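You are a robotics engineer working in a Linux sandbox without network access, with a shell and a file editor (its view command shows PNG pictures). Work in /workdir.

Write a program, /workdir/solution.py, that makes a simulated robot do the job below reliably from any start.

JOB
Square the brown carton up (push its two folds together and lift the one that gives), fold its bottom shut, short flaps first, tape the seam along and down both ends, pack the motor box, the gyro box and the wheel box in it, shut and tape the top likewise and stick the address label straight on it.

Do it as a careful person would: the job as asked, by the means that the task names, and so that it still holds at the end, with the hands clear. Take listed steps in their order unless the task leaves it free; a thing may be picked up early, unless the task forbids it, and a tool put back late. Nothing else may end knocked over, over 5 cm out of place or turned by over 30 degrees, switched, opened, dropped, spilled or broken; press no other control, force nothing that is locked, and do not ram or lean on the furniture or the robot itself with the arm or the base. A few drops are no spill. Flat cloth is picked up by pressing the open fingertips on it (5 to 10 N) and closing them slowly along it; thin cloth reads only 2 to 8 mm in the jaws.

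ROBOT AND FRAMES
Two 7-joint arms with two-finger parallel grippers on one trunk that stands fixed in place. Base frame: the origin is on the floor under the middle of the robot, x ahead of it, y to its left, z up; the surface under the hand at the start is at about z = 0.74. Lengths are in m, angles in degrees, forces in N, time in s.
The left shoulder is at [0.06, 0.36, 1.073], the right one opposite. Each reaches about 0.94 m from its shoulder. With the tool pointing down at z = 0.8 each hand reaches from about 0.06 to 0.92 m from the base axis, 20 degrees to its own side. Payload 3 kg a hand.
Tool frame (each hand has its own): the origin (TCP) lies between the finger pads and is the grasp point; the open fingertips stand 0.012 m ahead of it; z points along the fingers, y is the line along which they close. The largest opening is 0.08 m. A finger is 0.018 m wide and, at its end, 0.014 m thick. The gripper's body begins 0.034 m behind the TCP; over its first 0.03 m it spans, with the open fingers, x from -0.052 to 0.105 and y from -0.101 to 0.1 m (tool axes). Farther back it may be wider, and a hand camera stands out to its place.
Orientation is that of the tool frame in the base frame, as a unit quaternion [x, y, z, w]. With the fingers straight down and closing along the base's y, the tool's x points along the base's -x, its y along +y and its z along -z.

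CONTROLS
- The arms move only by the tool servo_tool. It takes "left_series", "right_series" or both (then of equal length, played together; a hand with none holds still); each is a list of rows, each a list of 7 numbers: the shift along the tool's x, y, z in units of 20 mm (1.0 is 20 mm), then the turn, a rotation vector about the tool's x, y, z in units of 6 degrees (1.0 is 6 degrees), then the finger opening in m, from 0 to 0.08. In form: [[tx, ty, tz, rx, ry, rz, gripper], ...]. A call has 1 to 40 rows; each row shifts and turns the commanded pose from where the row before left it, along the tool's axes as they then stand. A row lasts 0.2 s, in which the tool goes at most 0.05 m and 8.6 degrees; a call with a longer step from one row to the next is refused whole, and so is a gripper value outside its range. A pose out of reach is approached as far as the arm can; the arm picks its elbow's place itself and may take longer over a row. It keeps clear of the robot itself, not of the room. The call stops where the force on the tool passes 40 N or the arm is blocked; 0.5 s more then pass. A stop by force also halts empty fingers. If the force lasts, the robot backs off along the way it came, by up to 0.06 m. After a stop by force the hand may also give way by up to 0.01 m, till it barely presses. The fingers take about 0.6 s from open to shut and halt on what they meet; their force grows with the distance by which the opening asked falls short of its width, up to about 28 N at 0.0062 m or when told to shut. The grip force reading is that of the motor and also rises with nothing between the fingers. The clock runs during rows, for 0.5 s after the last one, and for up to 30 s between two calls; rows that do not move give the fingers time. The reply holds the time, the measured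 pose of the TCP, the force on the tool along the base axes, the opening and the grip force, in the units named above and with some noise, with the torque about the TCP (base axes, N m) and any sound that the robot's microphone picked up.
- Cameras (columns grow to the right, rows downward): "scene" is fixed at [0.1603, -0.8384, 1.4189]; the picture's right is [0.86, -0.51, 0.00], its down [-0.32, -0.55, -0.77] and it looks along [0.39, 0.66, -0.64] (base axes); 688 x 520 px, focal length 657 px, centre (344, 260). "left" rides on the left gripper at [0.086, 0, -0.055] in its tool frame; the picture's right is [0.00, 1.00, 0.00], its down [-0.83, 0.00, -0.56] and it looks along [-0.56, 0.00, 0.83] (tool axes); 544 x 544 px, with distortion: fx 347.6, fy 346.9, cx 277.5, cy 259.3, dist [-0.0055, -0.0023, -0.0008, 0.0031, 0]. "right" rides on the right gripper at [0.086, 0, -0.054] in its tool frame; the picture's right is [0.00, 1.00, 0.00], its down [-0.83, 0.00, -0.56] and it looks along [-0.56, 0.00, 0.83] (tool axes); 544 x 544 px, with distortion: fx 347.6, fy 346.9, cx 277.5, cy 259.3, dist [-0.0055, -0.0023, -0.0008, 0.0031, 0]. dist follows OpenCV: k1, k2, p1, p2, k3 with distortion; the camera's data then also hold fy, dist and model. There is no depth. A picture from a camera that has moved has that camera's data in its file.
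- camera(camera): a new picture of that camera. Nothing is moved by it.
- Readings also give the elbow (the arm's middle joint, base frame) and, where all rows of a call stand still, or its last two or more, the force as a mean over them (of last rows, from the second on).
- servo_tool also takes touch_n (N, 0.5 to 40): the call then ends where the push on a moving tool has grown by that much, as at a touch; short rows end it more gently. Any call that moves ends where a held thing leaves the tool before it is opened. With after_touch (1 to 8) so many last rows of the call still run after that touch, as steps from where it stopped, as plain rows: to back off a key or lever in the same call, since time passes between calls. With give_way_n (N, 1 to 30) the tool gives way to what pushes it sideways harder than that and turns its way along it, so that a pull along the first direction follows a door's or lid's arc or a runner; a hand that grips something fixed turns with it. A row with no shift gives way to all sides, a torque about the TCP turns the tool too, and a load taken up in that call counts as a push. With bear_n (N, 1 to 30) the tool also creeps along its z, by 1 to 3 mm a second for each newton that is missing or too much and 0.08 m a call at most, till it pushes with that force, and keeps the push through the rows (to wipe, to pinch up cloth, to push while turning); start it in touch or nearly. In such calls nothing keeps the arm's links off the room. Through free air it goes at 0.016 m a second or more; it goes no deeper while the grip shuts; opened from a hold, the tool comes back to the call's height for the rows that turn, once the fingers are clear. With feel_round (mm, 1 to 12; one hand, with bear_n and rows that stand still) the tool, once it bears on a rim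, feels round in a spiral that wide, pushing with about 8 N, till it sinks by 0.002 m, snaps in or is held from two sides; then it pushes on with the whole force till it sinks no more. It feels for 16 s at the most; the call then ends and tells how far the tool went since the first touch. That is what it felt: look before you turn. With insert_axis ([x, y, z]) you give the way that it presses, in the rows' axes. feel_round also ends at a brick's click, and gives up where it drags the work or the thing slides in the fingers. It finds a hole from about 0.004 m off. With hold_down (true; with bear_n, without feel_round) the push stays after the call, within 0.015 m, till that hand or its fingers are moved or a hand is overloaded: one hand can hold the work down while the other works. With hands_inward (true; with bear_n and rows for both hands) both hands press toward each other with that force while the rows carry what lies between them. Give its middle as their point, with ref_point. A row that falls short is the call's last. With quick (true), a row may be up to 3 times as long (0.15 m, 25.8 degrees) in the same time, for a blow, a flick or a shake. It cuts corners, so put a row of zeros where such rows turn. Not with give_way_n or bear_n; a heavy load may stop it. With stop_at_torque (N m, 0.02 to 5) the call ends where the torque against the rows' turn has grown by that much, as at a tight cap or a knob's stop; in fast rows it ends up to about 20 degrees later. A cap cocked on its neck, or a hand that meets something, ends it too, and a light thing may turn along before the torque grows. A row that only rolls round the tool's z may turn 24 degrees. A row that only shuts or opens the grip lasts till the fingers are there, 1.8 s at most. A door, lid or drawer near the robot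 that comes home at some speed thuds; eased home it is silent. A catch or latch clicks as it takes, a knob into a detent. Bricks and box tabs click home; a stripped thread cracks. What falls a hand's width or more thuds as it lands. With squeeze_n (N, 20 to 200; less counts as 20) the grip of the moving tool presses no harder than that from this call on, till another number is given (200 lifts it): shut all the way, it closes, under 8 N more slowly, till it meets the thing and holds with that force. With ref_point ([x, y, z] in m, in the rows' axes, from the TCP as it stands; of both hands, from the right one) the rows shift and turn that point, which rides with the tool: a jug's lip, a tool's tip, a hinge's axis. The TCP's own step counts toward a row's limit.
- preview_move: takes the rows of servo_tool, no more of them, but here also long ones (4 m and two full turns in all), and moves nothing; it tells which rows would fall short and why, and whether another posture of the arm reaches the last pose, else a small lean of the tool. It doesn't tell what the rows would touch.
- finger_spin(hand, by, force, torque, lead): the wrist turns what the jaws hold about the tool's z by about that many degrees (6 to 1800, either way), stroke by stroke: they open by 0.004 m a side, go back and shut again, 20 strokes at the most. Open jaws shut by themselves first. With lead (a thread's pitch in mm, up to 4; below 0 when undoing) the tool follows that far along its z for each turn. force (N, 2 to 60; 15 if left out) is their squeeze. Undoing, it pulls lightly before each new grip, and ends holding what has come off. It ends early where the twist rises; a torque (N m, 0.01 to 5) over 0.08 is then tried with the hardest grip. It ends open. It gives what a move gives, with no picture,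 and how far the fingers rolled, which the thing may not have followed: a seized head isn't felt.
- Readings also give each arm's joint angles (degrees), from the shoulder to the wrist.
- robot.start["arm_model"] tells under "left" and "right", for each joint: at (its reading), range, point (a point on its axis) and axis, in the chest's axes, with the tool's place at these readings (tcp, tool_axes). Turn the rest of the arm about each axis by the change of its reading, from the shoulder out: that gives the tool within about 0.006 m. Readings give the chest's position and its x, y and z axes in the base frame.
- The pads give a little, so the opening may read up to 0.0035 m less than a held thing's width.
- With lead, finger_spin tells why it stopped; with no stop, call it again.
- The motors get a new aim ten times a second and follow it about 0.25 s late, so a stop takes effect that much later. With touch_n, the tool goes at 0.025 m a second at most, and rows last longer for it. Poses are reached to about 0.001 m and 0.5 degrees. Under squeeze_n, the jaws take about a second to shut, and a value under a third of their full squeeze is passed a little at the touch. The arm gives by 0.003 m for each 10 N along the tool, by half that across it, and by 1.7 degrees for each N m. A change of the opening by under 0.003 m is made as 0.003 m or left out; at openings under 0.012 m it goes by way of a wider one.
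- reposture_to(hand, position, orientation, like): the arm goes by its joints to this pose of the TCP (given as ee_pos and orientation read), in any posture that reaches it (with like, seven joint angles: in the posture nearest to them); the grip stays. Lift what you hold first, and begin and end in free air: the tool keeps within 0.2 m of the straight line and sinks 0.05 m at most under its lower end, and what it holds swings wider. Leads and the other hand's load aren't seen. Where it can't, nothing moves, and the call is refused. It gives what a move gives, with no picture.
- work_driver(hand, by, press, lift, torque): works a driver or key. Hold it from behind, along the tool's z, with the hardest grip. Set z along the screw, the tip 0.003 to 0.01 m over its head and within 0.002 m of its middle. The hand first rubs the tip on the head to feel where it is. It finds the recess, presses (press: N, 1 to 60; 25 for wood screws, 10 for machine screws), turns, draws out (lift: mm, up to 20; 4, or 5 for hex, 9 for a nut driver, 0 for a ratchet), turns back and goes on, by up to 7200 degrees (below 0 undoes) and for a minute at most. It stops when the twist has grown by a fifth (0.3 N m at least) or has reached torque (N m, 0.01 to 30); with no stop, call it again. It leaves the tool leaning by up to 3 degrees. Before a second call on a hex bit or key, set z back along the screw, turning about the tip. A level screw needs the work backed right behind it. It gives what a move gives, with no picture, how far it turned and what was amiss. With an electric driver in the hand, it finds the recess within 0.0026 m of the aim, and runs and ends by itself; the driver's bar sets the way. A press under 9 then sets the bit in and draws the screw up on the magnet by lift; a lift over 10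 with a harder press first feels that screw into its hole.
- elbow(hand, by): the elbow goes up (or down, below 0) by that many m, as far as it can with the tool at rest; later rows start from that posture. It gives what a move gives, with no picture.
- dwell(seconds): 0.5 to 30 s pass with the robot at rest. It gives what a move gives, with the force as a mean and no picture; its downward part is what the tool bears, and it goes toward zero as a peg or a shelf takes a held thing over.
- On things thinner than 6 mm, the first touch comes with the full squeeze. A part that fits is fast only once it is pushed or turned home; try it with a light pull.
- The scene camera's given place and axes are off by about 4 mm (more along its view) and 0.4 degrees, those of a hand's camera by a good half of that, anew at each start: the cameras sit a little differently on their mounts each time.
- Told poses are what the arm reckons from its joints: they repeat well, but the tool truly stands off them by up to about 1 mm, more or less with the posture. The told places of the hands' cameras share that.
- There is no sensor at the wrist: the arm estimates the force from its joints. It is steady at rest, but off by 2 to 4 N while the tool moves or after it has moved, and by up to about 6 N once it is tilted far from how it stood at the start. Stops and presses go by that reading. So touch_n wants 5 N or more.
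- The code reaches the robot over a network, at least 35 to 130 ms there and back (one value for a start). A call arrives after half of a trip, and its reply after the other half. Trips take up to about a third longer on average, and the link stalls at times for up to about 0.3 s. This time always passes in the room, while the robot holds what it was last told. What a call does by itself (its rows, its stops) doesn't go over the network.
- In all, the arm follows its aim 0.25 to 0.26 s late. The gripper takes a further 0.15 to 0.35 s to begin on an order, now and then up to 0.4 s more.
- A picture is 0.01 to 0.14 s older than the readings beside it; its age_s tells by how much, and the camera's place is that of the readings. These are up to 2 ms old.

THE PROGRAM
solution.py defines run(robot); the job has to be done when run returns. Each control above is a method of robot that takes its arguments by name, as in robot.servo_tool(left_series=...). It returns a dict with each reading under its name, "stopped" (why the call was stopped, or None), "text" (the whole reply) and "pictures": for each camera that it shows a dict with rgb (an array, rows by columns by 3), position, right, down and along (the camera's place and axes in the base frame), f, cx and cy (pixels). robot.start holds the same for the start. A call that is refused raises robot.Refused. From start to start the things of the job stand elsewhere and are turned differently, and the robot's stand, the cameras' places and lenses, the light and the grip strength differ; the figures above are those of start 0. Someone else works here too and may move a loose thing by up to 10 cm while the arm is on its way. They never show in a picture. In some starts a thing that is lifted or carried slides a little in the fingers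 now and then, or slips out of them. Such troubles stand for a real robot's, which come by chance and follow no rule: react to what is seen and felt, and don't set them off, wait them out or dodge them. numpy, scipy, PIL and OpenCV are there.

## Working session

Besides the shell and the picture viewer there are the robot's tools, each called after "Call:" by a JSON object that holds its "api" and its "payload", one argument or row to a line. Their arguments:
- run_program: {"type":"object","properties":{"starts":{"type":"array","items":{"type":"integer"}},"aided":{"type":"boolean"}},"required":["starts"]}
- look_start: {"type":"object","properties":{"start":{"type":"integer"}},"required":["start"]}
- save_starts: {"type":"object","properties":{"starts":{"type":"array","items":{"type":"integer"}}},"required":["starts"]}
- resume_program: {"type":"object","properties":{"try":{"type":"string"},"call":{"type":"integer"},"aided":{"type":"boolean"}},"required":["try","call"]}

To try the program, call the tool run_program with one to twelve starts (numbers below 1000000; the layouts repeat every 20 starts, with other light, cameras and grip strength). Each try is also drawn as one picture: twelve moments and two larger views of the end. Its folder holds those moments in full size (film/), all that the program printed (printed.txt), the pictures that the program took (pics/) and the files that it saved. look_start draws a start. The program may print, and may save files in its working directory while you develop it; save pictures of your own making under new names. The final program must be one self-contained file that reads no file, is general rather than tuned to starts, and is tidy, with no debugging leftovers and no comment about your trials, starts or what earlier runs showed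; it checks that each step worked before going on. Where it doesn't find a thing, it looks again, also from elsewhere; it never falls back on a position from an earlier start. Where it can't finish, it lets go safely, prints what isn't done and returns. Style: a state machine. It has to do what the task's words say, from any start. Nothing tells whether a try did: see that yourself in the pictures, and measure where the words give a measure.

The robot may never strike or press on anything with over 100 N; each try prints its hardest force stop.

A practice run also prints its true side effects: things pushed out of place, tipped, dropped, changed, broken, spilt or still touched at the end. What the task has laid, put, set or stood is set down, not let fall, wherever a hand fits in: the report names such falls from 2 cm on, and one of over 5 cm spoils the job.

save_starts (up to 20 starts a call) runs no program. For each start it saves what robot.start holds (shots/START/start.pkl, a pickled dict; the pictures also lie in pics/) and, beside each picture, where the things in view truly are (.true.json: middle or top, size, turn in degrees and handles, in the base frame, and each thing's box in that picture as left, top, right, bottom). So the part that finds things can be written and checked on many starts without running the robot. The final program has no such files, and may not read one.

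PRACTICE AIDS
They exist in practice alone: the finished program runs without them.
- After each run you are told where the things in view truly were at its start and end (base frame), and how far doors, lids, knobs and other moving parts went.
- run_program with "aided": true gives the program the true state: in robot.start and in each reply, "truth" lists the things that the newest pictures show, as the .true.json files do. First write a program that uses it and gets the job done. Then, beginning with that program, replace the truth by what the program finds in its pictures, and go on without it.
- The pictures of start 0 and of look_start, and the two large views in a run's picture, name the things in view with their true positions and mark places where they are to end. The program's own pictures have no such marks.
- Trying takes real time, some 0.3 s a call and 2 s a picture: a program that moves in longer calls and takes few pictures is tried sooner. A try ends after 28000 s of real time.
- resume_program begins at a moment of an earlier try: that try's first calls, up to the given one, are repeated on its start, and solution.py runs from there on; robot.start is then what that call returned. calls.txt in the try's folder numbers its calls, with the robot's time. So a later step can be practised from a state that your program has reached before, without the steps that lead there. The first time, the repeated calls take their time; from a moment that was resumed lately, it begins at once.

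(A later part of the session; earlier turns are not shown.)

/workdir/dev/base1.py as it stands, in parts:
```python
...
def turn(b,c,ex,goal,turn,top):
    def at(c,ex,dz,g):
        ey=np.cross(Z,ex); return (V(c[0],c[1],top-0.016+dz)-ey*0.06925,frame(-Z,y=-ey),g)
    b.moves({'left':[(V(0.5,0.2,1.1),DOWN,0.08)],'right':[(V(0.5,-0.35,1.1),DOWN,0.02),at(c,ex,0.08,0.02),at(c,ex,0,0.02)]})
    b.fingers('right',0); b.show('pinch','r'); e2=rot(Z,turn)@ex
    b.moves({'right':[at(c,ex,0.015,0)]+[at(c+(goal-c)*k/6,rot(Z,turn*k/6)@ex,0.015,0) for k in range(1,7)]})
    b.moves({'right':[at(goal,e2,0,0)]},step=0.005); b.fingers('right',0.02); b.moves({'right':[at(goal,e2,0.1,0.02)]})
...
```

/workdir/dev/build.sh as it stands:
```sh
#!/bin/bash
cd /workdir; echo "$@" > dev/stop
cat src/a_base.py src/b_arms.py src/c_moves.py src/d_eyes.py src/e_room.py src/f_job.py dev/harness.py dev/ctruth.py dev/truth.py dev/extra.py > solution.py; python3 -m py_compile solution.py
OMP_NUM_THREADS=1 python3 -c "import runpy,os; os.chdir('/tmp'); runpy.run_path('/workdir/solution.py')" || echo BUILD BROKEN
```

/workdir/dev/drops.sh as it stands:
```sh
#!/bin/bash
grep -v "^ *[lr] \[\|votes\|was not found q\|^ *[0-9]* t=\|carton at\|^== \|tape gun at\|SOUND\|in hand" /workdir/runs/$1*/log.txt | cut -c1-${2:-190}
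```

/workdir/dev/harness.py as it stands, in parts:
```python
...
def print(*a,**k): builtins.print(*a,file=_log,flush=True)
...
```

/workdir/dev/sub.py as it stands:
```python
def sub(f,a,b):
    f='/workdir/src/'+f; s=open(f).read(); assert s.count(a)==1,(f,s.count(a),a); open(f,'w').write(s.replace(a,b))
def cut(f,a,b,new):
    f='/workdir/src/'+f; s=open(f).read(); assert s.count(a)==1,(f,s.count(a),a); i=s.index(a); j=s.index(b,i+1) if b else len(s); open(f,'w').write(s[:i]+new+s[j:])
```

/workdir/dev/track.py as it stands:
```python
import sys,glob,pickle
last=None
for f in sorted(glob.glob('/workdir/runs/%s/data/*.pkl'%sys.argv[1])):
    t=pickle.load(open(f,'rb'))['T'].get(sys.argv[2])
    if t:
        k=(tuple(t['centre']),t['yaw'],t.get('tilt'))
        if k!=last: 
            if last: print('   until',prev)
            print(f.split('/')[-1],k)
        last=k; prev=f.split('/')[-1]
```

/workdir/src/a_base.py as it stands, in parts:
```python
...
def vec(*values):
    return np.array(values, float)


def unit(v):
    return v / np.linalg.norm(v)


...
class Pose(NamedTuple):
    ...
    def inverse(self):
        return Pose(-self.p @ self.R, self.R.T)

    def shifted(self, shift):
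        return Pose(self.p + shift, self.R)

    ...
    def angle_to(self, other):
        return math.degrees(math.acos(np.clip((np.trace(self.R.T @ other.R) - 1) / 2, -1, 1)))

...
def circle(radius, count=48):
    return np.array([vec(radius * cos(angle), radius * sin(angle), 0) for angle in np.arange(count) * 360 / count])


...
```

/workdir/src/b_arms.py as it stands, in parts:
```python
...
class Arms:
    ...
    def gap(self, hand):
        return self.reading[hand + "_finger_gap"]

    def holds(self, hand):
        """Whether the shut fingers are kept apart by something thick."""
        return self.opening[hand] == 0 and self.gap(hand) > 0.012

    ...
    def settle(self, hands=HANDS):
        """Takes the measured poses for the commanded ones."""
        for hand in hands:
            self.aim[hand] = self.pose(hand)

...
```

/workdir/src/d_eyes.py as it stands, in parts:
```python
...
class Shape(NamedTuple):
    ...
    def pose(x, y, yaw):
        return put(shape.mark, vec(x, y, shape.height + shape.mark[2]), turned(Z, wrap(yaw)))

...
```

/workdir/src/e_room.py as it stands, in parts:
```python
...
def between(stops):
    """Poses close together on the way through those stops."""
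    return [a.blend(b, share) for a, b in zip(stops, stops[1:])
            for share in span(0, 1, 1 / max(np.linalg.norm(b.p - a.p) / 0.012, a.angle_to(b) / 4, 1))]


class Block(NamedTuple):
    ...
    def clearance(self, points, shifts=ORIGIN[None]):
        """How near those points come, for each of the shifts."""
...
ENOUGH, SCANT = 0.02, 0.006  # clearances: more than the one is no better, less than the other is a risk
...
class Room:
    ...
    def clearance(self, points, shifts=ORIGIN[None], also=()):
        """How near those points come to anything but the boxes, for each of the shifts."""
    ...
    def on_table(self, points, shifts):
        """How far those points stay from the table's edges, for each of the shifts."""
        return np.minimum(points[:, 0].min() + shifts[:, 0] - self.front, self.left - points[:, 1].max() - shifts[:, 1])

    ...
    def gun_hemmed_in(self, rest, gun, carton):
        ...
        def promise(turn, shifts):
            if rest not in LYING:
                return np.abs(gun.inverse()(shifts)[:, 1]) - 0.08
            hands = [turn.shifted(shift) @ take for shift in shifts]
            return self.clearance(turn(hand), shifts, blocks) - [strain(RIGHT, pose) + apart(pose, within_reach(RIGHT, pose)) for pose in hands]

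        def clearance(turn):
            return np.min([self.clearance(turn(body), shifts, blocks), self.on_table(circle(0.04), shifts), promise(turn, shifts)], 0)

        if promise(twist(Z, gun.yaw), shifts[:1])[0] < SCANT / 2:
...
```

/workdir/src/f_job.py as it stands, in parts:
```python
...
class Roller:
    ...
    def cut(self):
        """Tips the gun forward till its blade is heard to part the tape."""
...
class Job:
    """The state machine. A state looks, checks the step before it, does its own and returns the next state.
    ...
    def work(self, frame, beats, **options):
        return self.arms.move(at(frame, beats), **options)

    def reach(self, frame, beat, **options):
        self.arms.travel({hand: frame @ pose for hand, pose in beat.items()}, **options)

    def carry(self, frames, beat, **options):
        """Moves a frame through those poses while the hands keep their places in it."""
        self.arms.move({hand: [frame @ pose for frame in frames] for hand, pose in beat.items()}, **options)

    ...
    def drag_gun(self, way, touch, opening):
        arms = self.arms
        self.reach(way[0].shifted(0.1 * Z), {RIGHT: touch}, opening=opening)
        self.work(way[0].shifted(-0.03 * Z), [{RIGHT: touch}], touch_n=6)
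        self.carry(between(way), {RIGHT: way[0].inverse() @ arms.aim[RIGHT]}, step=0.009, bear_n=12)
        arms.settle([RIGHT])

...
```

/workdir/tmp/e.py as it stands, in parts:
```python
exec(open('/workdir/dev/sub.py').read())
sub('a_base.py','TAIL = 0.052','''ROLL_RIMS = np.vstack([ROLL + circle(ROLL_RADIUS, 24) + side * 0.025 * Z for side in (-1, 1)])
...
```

```bash
cd /workdir; dev/drops.sh 113
```

```text
resumed /workdir/runs/105_start100/ck_204_put_gun_back.pkl
#### DROP 1 u=0.27 home [ 0.4914 -0.548   0.769 ] -4
put_gun_back: the tape gun was not found
   FOUND on its back [ 0.6879 -0.3703  0.7665] -94 true [0.686, -0.37, 0.767] -95.0 176
   hemmed ([(array([ 0.6765, -0.4048]), -94), (array([ 0.5065, -0.4748]), -154)], np.float64(0.06913843876330614)) 1.2s
      drag 239 [] [ 0.6771 -0.4045  0.9102] [-0.  1.  2.] 
      drag 240 ['touch_n'] [ 0.6768 -0.4053  0.8101] [-0.  1.  1.] stopped in row 4 (right hand): the force on the tool changed by as much as was asked; the 
      drag 241 ['bear_n'] [ 0.5079 -0.4757  0.81  ] [ 0.  3. 16.] 
   FOUND on its back [ 0.5462 -0.4688  0.7665] -153 true [0.546, -0.466, 0.767] -154.0 176
   hemmed None 0.0s
   STOP 268 stopped in row 5 (right hand): the held thing left the tool; the commanded pose is now the measured one
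find_gun: a thing has slipped out of the fingers
   FOUND on its nose [ 0.5987 -0.3885  0.8279] -80 true [0.598, -0.392, 0.827] -82.0 90
   hemmed ([(array([ 0.6014, -0.4039]), -80), (array([ 0.4914, -0.4439]), -80)], np.float64(0.011403411844343533)) 0.8s
      drag 295 [] [ 0.6018 -0.4028  0.9617] [-1.  0.  1.] 
      drag 296 ['touch_n'] [ 0.6013 -0.4032  0.8599] [-2. -1.  2.] stopped in row 4 (right hand): the force on the tool changed by as much as was asked; the 
      drag 297 ['bear_n'] [ 0.491  -0.4433  0.8315] [-1.  2.  1.] 
   FOUND upright [ 0.517  -0.4171  0.769 ] -33 true [0.517, -0.416, 0.769] -32.0 0
   hemmed ([(array([ 0.5516, -0.4284]), -33), (array([ 0.5516, -0.4284]), -3)], np.float64(0.0691384387633061)) 1.4s
      drag 320 [] [ 0.551  -0.4286  0.9061] [-1.  1. -0.] 
      drag 321 ['touch_n'] [ 0.5516 -0.4289  0.806 ] [-1. -1.  1.] stopped in row 4 (right hand): the force on the tool changed by as much as was asked; the 
      drag 322 ['bear_n'] [ 0.5529 -0.4287  0.8061] [-3.  2. 12.] 
   FOUND upright [ 0.5146 -0.4199  0.769 ] -29 true [0.515, -0.419, 0.769] -29.0 0
   hemmed ([(array([ 0.5498, -0.429 ]), -29), (array([ 0.5498, -0.429 ]), 1)], np.float64(0.0691384387633061)) 1.4s
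      drag 345 [] [ 0.5483 -0.4298  0.9016] [-1.  1.  0.] 
      drag 346 ['touch_n'] [ 0.5478 -0.4303  0.806 ] [-1.  0.  1.] stopped in row 4 (right hand): the force on the tool changed by as much as was asked; the 
   STOP 347 stopped in row 5 (right hand): the force on the tool passed its limit at 40 N (the readings are from after the stop); the commanded pose is now the measured one
      drag 347 ['bear_n'] [ 0.5518 -0.4292  0.8062] [0. 1. 2.] stopped in row 5 (right hand): the force on the tool passed its limit at 40 N (the reading
find_gun: a move was stopped in row 5 (right hand): the force on the tool passed its limit at 40 N
   FOUND upright [ 0.514  -0.4209  0.769 ] -29 true [0.514, -0.42, 0.769] -28.0 0
   hemmed ([(array([ 0.5493, -0.4298]), -29), (array([ 0.5493, -0.4298]), 1)], np.float64(0.0691384387633061)) 1.2s
      drag 373 [] [ 0.5494 -0.4292  0.9044] [-2.  1.  1.] 
      drag 374 ['touch_n'] [ 0.5495 -0.4296  0.8059] [-1. -0.  2.] stopped in row 4 (right hand): the force on the tool changed by as much as was asked; the 
   STOP 375 stopped in row 4 (right hand): the force on the tool passed its limit at 40 N (the readings are from after the stop); the commanded pose is now the measured one
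      drag 375 ['bear_n'] [ 0.5507 -0.4293  0.8059] [-1.  1.  0.] stopped in row 4 (right hand): the force on the tool passed its limit at 40 N (the reading
find_gun: a move was stopped in row 4 (right hand): the force on the tool passed its limit at 40 N
   FOUND upright [ 0.5143 -0.4213  0.769 ] -28 true [0.514, -0.421, 0.769] -28.0 0
   hemmed ([(array([ 0.5497, -0.4297]), -28), (array([ 0.5497, -0.4297]), 2)], np.float64(0.0691384387633061)) 1.3s
      drag 401 [] [ 0.549  -0.4304  0.9061] [ 1. -0.  0.] 
   STOP 402 stopped in row 4 (right hand): the force on the tool passed its limit at 40 N (the readings are from after the stop); the commanded pose is now the measured one
      drag 402 ['touch_n'] [ 0.5492 -0.4304  0.8063] [-0.  1.  1.] stopped in row 4 (right hand): the force on the tool passed its limit at 40 N (the reading
      drag 403 ['bear_n'] [ 0.5519 -0.4303  0.8061] [ 2.  4. 13.] 
   FOUND upright [ 0.5112 -0.4239  0.769 ] -26 true [0.511, -0.423, 0.769] -25.0 0
find_gun: the tape gun cannot be brought back
end 430 776.2 not done: ['tape the bottom', 'pack the motor box', 'pack the gyro box', 'pack the wheel box', 'fold the top shut', 'tape the top', 'stick the label on']
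```

```bash
cd /workdir; sed -n '/ck_204/,$p' runs/113_start100/log.txt | grep -n -A8 "hemmed None" | cut -c1-200 | head -20; grep -n "^26[0-9] \|^27[0-2]" runs/113_start100/calls.txt; ls runs/113_start100/data | grep "^2[56]"; python3 dev/track.py 113_start100 "red tape gun" | head -20
```

```text
38:   hemmed None 0.0s
39-   STOP 268 stopped in row 5 (right hand): the held thing left the tool; the commanded pose is now the measured one
40-   SOUND 268 ['thud, thud']
41-find_gun: a thing has slipped out of the fingers
42-  272 t=536  l[0.440 0.240 1.080] F[-0 -0 0] g80.1 j4=144| r[0.622 -0.475 1.247] F[0 -1 2] g0.0 j4=82|  bbf=90.2 lbf=94.9 rbf=91.1 | C [0.509, -0.176, 0.853] yaw -155.0 tilt 90
43-      l [ 15 -27   2 144   1  62  16] elbow [-0.01  0.37  1.39]
44-      r [-10   8   0  82  -4  97 -25] elbow [ 0.18 -0.38  1.38]
45-== find_gun call 273 t=537
46-   284 carton at 0.535 -0.241 26 flaps 90 90 90 90 (95 91 90 90) err  -0.2  -0.1   0.5 sh 87.2 q0.76
260:260 513.4 s servo_tool
261:261 514.5 s dwell
262:262 514.5 s camera
263:263 516.5 s servo_tool
264:264 520.4 s servo_tool
265:265 523.0 s servo_tool
266:266 524.8 s servo_tool
267:267 532.1 s servo_tool
268:268 533.8 s servo_tool
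269:269 535.8 s dwell
270:270 535.9 s camera
271:271 536.0 s camera
272:272 536.0 s camera
250_find_gun_left.pkl
252_find_gun_right.pkl
256_find_gun_right.pkl
259_find_gun_right.pkl
262_find_gun_right.pkl
212_put_gun_back_right.pkl ((0.686, -0.37, 0.767), -95.0, 176)
   until 237_find_gun_right.pkl
256_find_gun_right.pkl ((0.546, -0.466, 0.767), -154.0, 176)
   until 262_find_gun_right.pkl
276_find_gun_left.pkl ((0.598, -0.392, 0.827), -82.0, 90)
   until 293_find_gun_right.pkl
301_find_gun_left.pkl ((0.517, -0.416, 0.769), -32.0, 0)
   until 318_find_gun_right.pkl
337_find_gun_right.pkl ((0.515, -0.419, 0.769), -29.0, 0)
   until 343_find_gun_right.pkl
354_find_gun_left.pkl ((0.514, -0.42, 0.769), -28.0, 0)
   until 371_find_gun_right.pkl
382_find_gun_left.pkl ((0.514, -0.421, 0.769), -28.0, 0)
   until 399_find_gun_right.pkl
419_find_gun_right.pkl ((0.511, -0.423, 0.769), -25.0, 0)
```

```bash
cd /workdir; cat > tmp/ed.py <<'EOF'
exec(open('/workdir/dev/sub.py').read())
cut('f_job.py','''        self.reach(way[0].shifted(0.1 * Z), {RIGHT: touch}''','''        arms.settle([RIGHT])''','''        self.reach(way[0].shifted(0.08 * Z), {RIGHT: touch}, opening=opening)
        self.work(way[0].shifted(0.025 * Z), [{RIGHT: touch}], step=0.01)
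        self.work(way[0].shifted(-0.015 * Z), [{RIGHT: touch}], step=0.0015, touch_n=6)
        pressing = way[0].inverse() @ arms.aim[RIGHT].shifted(-0.002 * Z)
        self.carry(way[:1] + between(way), {RIGHT: pressing}, step=0.009, bear_n=10)
''')
sub('e_room.py','''            return np.min([self.clearance(turn(body), shifts, blocks), self.on_table(circle(0.04), shifts), promise(turn, shifts)], 0)
''','''            follows_turn = ENOUGH + np.linalg.norm(shifts - gun.p, axis=1) - turn.angle_to(gun) / 300
            return np.min([self.clearance(turn(body), shifts, blocks), self.on_table(circle(0.04), shifts),
                           promise(turn, shifts), follows_turn], 0)
''')
EOF
python3 tmp/ed.py; cat >> dev/extra_drop.py <<'EOF'
def inhand(self,tag):
    self.robot.keep=False; T={t['name']:t for c in('right','scene') for t in self.robot.camera(camera=c).get('truth',[])}; self.robot.keep=True
    g=T.get('red tape gun'); H=self.arms.pose(RIGHT)
    if g:
        a,b=H.inverse()(g['centre']),H.inverse()(g['handles'][0]); d=vec(*g['centre'])-vec(*g['handles'][0])
        print('     ',tag,'handle pt',np.round(1e3*b),'dist %.1f'%(1e3*np.linalg.norm(b)),'centre',np.round(1e3*a),'world dir',np.round(unit(d),2),'gap %.1f F %.1f z %.3f'%(1e3*self.arms.gap(RIGHT),self.arms.reading['right_finger_force'],H.p[2]))
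    else: print('     ',tag,'unseen')
def watched(f):
    def g(self,*a):
        o=self.arms.order
        def order(c,**k):
            o(c,**k)
            if self.arms.holds(RIGHT): inhand(self,'%d'%self.robot.n)
        self.arms.order=order
        try: f(self,*a)
        finally: del self.arms.order
    return g
Job.lift_gun=watched(Job.lift_gun); Job.lay_gun_down=watched(Job.lay_gun_down)
EOF
sed -i 's/NTR=8/NTR=4/' dev/extra_drop.py; cp dev/extra_drop.py dev/extra.py; dev/build.sh
```

```text
(no output)
```

Call:
{"api": "resume_program", "payload": {
  "try": "105_start100",
  "call": 204,
  "aided": true
}}

```text
start 100: the program ran to its end; ended at 1399 s after 591 calls; force stops 1, the hardest at 40 N; side effects: none; picture: runs/114_start100/film.png
truly, at the start (base frame, m): brown carton middle [0.479, -0.247, 0.742], turned -110.0 degrees; motor box middle [0.318, -0.075, 0.758], turned 129.0 degrees; brown carton inside top [0.443, -0.234, 0.811], turned -110.0 degrees; gyro box middle [0.344, 0.023, 0.753], turned 149.0 degrees; wheel box middle [0.497, -0.043, 0.755], turned 80.0 degrees; address label middle [0.575, -0.051, 0.815], turned -88.0 degrees; brown carton back top flap middle [0.507, -0.401, 0.75], turned to 0.0 degrees (shut 90.0, open 0.0); red tape gun middle [0.544, -0.534, 0.769], turned -4.0 degrees; brown carton right top flap middle [0.494, -0.426, 0.744], turned to -0.0 degrees (shut 90.0, open 0.0); brown carton back wall middle [0.433, -0.374, 0.75], turned to 178.0 degrees (shut 90.0, open 0.0); brown carton right wall middle [0.423, -0.4, 0.744], turned to 2.0 degrees (shut 90.0, open 0.0); brown carton back bottom flap middle [0.358, -0.347, 0.75], turned to 0.0 degrees (shut 90.0, open 0.0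); brown carton right bottom flap middle [0.352, -0.374, 0.744], turned to -0.0 degrees (shut 90.0, open 0.0); brown carton front top flap middle [0.553, -0.274, 0.742], turned to 0.0 degrees (shut 90.0, open 0.0); brown carton left top flap middle [0.559, -0.247, 0.748], turned to 0.0 degrees (shut 90.0, open 0.0); label feeder middle [0.613, -0.049, 0.777], turned -88.0 degrees
truly, at the end (base frame, m): brown carton middle [0.512, -0.17, 0.853], turned -157.0 degrees; motor box middle [0.317, -0.072, 0.758], turned 132.0 degrees; brown carton inside top [0.539, -0.234, 0.892], turned -157.0 degrees; gyro box middle [0.344, 0.023, 0.753], turned 149.0 degrees; wheel box middle [0.467, 0.005, 0.755], turned 109.0 degrees; address label middle [0.575, -0.051, 0.815], turned -88.0 degrees; brown carton right bottom flap middle [0.479, -0.261, 0.893], turned to 91.1 degrees (shut 90.0, open 0.0); brown carton back bottom flap middle [0.546, -0.269, 0.897], turned to 90.4 degrees (shut 90.0, open 0.0); brown carton right wall middle [0.446, -0.272, 0.853], turned to 87.1 degrees (shut 90.0, open 0.0); brown carton back wall middle [0.559, -0.3, 0.853], turned to 92.9 degrees (shut 90.0, open 0.0); red tape gun middle [0.563, -0.538, 0.769], turned -5.0 degrees; new propeller middle [0.449, -0.71, 0.765], turned 0.0 degrees; brown carton front bottom flap middle [0.525, -0.202, 0.897], turned to 90.5 degrees (shut 90.0, open 0.0); brown carton right top flap middle [0.446, -0.272, 0.778], turned to -0.0 degrees (shut 90.0, open 0.0); brown carton left bottom flap middle [0.593, -0.21, 0.891], turned to 94.8 degrees (shut 90.0, open 0.0); brown carton back top flap middle [0.559, -0.3, 0.774], turned to 1.2 degrees (shut 90.0, open 0.0)
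truly, parts that move: brown carton back top flap turns from 90 (shut) to 0 (open) degrees: 0 at the start, 0 to 2.9 on the way, 1.2 at the end; brown carton right top flap turns from 90 (shut) to 0 (open) degrees: -0 at the start, -0 to -0 on the way, -0 at the end; brown carton back wall turns from 90 (shut) to 0 (open) degrees: 178 at the start, 92.8 to 178 on the way, 92.9 at the end; brown carton right wall turns from 90 (shut) to 0 (open) degrees: 2 at the start, 2 to 87.2 on the way, 87.1 at the end; brown carton back bottom flap turns from 90 (shut) to 0 (open) degrees: 0 at the start, 0 to 90.4 on the way, 90.4 at the end; brown carton right bottom flap turns from 90 (shut) to 0 (open) degrees: -0 at the start, -0 to 91.1 on the way, 91.1 at the end; brown carton front top flap turns from 90 (shut) to 0 (open) degrees: 0 at the start, -2.1 to 0.4 on the way, -0.6 at the end; brown carton left top flap turns from 90 (shut) to 0 (open) degrees: 0 at the start, 0 to 0 on the way, -0 at the end
```

```bash
cd /workdir; dev/drops.sh 114 150
```

```text
resumed /workdir/runs/105_start100/ck_204_put_gun_back.pkl
#### DROP 1 u=0.27 home [ 0.4914 -0.548   0.769 ] -4
put_gun_back: the tape gun was not found
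   FOUND on its back [ 0.6925 -0.3612  0.7665] -93 true [0.69, -0.361, 0.767] -94.0 176
   hemmed ([(array([ 0.6818, -0.3959]), -93), (array([ 0.5118, -0.4859]), -153)], np.float64(0.0691384387633061)) 1.3s
      drag 239 [] [ 0.6844 -0.3918  0.8927] [-1.  1.  1.] 
      drag 240 [] [ 0.6849 -0.3913  0.8377] [-2.  1.  0.] 
      drag 241 ['touch_n'] [ 0.6848 -0.3934  0.8119] [-1.  0.  3.] stopped in row 20 (right hand): the force on the tool changed by as much as was ask
      drag 242 ['bear_n'] [ 0.5173 -0.4835  0.8109] [ 2.  2. 18.] 
find_gun: the tape gun was not found
   FOUND on its back [ 0.5571 -0.4826  0.7665] -162 true [0.558, -0.48, 0.767] -163.0 176
   hemmed None 0.0s
      282 handle pt [35.  1. -0.] dist 34.6 centre [127.  19.  14.] world dir [-0.99 -0.11  0.06] gap 22.2 F 19.5 z 0.754
      285 handle pt [ 3. -0. 35.] dist 35.6 centre [  6.  18. 130.] world dir [-0.29  0.13 -0.95] gap 22.0 F 19.1 z 1.246
      288 handle pt [ 2. -1. 36.] dist 35.8 centre [  6.  17. 129.] world dir [-0.04  0.21 -0.98] gap 22.0 F 19.7 z 1.071
      291 handle pt [-12.   0.  40.] dist 41.4 centre [-44.  17. 127.] world dir [ 0.33  0.17 -0.93] gap 22.0 F 18.8 z 1.071
      294 handle pt [-13.  -0.  39.] dist 41.2 centre [-44.  17. 127.] world dir [ 0.34  0.17 -0.93] gap 22.0 F 19.3 z 1.018
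      297 handle pt [-42.   0.  -7.] dist 42.7 centre [-134.   17.  -27.] world dir [ 0.99  0.1  -0.01] gap 22.0 F 19.7 z 0.772
   FOUND upright [ 0.5489 -0.5342  0.769 ] -4 true [0.549, -0.534, 0.769] -4.0 0
   STOP 346 stopped in row 7 (right hand): the held thing left the tool; the commanded pose is now the measured one
put_gun_back: a thing has slipped out of the fingers
put_gun_back: the tape gun was not found
   FOUND on its back [ 0.4997 -0.3686  0.7665] 13 true [0.501, -0.37, 0.767] 13.0 176
   hemmed ([(array([ 0.536 , -0.3694]), 13), (array([ 0.546 , -0.4894]), -17)], np.float64(0.057999999999999996)) 1.3s
      drag 378 [] [ 0.5351 -0.3645  0.8921] [-2.  1. -1.] 
      drag 379 [] [ 0.536  -0.3648  0.8366] [-2.  1.  0.] 
      drag 380 ['touch_n'] [ 0.5355 -0.365   0.8122] [-1. -0.  2.] stopped in row 20 (right hand): the force on the tool changed by as much as was ask
   STOP 381 stopped in row 7 (right hand): the force on the tool passed its limit at 40 N (the readings are from after the stop); the commanded pose i
      drag 381 ['bear_n'] [ 0.539  -0.3845  0.8124] [-1.  1. -0.] stopped in row 7 (right hand): the force on the tool passed its limit at 40 N (the r
find_gun: a move was stopped in row 7 (right hand): the force on the tool passed its limit at 40 N
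   FOUND on its back [ 0.5021 -0.3851  0.7665] 8 true [0.502, -0.387, 0.769] 8.0 180
   hemmed ([(array([ 0.5382, -0.389 ]), 8), (array([ 0.5482, -0.439 ]), -7)], np.float64(0.0691384387633061)) 1.3s
      drag 407 [] [ 0.5382 -0.3896  0.8905] [-2.  1. -1.] 
      drag 408 [] [ 0.5384 -0.3901  0.8343] [1. 1. 2.] 
      drag 409 ['touch_n'] [ 0.5391 -0.3901  0.8103] [0. 1. 2.] stopped in row 19 (right hand): the force on the tool changed by as much as was asked;
      drag 410 ['bear_n'] [ 0.5493 -0.4392  0.8101] [-1.  3. 10.] 
   FOUND on its back [ 0.5138 -0.4221  0.7665] -6 true [0.513, -0.424, 0.767] -6.0 176
   hemmed None 0.0s
      435 handle pt [38.  1.  4.] dist 37.8 centre [130.  18.  17.] world dir [ 0.96 -0.28  0.06] gap 22.0 F 20.2 z 0.757
      438 handle pt [ 1. -0. 39.] dist 39.2 centre [  6.  17. 133.] world dir [ 0.23 -0.21 -0.95] gap 22.0 F 19.4 z 1.250
      441 handle pt [ 1. -0. 39.] dist 39.0 centre [  6.  18. 132.] world dir [-0.1   0.13 -0.99] gap 22.0 F 19.8 z 1.250
   STOP 444 stopped in row 13 (right hand): the held thing left the tool; the commanded pose is now the measured one
find_gun: a thing has slipped out of the fingers
   FOUND on its back [ 0.6396 -0.4659  0.7665] -76 true [0.638, -0.466, 0.767] -77.0 176
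   hemmed ([(array([ 0.6389, -0.5022]), -76), (array([ 0.4989, -0.5522]), -31)], np.float64(0.0691384387633061)) 1.4s
      drag 472 [] [ 0.6394 -0.5019  0.8895] [-0.  1.  2.] 
      drag 473 [] [ 0.6395 -0.5023  0.8342] [-1.  2.  1.] 
      drag 474 ['touch_n'] [ 0.6401 -0.5028  0.809 ] [-1.  1.  2.] stopped in row 21 (right hand): the force on the tool changed by as much as was ask
      drag 475 ['bear_n'] [ 0.5016 -0.5516  0.8089] [ 3.  2. 12.] 
   FOUND on its back [ 0.4748 -0.5253  0.7665] -32 true [0.474, -0.527, 0.767] -32.0 176
   hemmed None 0.0s
      501 handle pt [36.  1.  7.] dist 37.1 centre [129.  18.  20.] world dir [ 0.73 -0.68  0.06] gap 22.0 F 19.2 z 0.760
      504 handle pt [-1.  0. 39.] dist 39.4 centre [  8.  17. 132.] world dir [ 0.15 -0.31 -0.94] gap 22.0 F 19.4 z 1.253
      507 handle pt [-2. -0. 39.] dist 39.0 centre [  7.  17. 132.] world dir [-0.1   0.16 -0.98] gap 22.0 F 19.9 z 1.253
      510 handle pt [-2.  0. 39.] dist 38.5 centre [  7.  18. 132.] world dir [-0.08  0.19 -0.98] gap 22.0 F 19.3 z 1.079
      513 handle pt [-18.   0.  40.] dist 43.6 centre [-44.  17. 128.] world dir [ 0.29  0.16 -0.94] gap 22.0 F 19.8 z 1.079
      516 handle pt [-19.   0.  40.] dist 44.2 centre [-45.  18. 129.] world dir [ 0.3   0.16 -0.94] gap 22.0 F 19.2 z 1.020
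      519 handle pt [-44.   0. -14.] dist 46.2 centre [-137.   17.  -30.] world dir [ 0.99  0.1  -0.04] gap 22.0 F 19.6 z 0.772
   FOUND upright [ 0.555  -0.5355  0.769 ] -5 true [0.555, -0.535, 0.769] -5.0 0
#### DROP 3 u=0.32 home [ 0.5024 -0.5485  0.769 ] -5
put_gun_back: the tape gun was not found
   FOUND upright [ 0.5835 -0.3369  0.769 ] -153 true [0.586, -0.336, 0.769] -152.0 0
   hemmed ([(array([ 0.5565, -0.3613]), -153), (array([ 0.4465, -0.4613]), 162)], np.float64(0.057999999999999996)) 1.2s
      drag 599 [] [ 0.5548 -0.357   0.8882] [-0.  2.  1.] 
      drag 600 [] [ 0.5543 -0.3573  0.8331] [0. 0. 2.] 
      drag 601 ['touch_n'] [ 0.5548 -0.3574  0.8084] [ 0. -0.  2.] stopped in row 20 (right hand): the force on the tool changed by as much as was ask
      drag 602 ['bear_n'] [ 0.4491 -0.4565  0.808 ] [ 3.  3. 16.] 
   FOUND upright [ 0.4896 -0.4478  0.769 ] 176 true [0.492, -0.447, 0.769] 176.0 0
   hemmed None 0.0s
      627 handle pt [-31.  -0. -10.] dist 32.5 centre [-123.   17.  -29.] world dir [-0.99 -0.12  0.  ] gap 22.0 F 20.3 z 0.766
      630 handle pt [-17.  -0.  30.] dist 34.3 centre [-60.  18. 112.] world dir [-0.27 -0.17 -0.95] gap 22.0 F 19.7 z 1.249
      633 handle pt [-12.   0.  32.] dist 34.2 centre [-45.  18. 120.] world dir [ 0.22  0.35 -0.91] gap 22.0 F 20.1 z 1.248
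      636 handle pt [-11.  -1.  32.] dist 34.2 centre [-41.  18. 121.] world dir [ 0.32  0.17 -0.93] gap 22.0 F 19.8 z 1.073
      639 handle pt [-14.   0.  34.] dist 36.9 centre [-49.  17. 121.] world dir [ 0.38  0.15 -0.91] gap 22.0 F 19.5 z 1.073
      642 handle pt [-13.   0.  34.] dist 36.3 centre [-48.  17. 121.] world dir [ 0.38  0.15 -0.91] gap 22.0 F 19.6 z 1.010
      645 handle pt [-38.  -0.  -8.] dist 39.1 centre [-130.   18.  -27.] world dir [0.99 0.12 0.  ] gap 22.0 F 20.1 z 0.771
   FOUND upright [ 0.5573 -0.5358  0.769 ] -5 true [0.558, -0.536, 0.769] -4.0 0
#### DROP 4 u=0.39 home [ 0.5051 -0.5488  0.769 ] -4
put_gun_back: the tape gun was not found
   FOUND on its back [ 0.7133 -0.3912  0.7665] -95 true [0.712, -0.39, 0.767] -96.0 176
   hemmed ([(array([ 0.7009, -0.4253]), -95), (array([ 0.5009, -0.4453]), -155)], np.float64(0.0691384387633061)) 1.3s
      drag 724 [] [ 0.701  -0.425   0.8895] [1. 1. 2.] 
      drag 725 [] [ 0.7009 -0.4252  0.8349] [ 0.  2. -0.] 
      drag 726 ['touch_n'] [ 0.7007 -0.426   0.8105] [0. 2. 2.] stopped in row 19 (right hand): the force on the tool changed by as much as was asked;
      drag 727 ['bear_n'] [ 0.5019 -0.4454  0.8101] [3. 1. 8.] 
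   FOUND on its back [ 0.542  -0.4401  0.7665] -155 true [0.542, -0.437, 0.767] -155.0 176
   hemmed None 0.0s
      753 handle pt [34. -0.  7.] dist 35.1 centre [126.  19.  20.] world dir [-0.97 -0.23  0.06] gap 22.0 F 19.5 z 0.760
      756 handle pt [-4. -0. 37.] dist 37.4 centre [  1.  17. 131.] world dir [-0.3   0.05 -0.95] gap 22.0 F 18.7 z 1.252
      759 handle pt [-3. -0. 37.] dist 36.9 centre [  1.  17. 131.] world dir [-0.03  0.19 -0.98] gap 22.0 F 18.6 z 1.078
      762 handle pt [-17.   0.  39.] dist 42.4 centre [-43.  17. 128.] world dir [ 0.27  0.15 -0.95] gap 22.0 F 18.9 z 1.078
      765 handle pt [-17.  -0.  38.] dist 42.0 centre [-41.  18. 128.] world dir [ 0.27  0.17 -0.95] gap 22.0 F 18.9 z 1.020
      768 handle pt [-41.  -0. -12.] dist 43.3 centre [-133.   17.  -30.] world dir [ 0.99  0.11 -0.02] gap 22.0 F 18.8 z 0.771
   FOUND upright [ 0.5624 -0.5381  0.769 ] -5 true [0.563, -0.538, 0.769] -5.0 0
end 795 1399.4 not done: ['tape the bottom', 'pack the motor box', 'pack the gyro box', 'pack the wheel box', 'fold the top shut', 'tape the top', 'st
```

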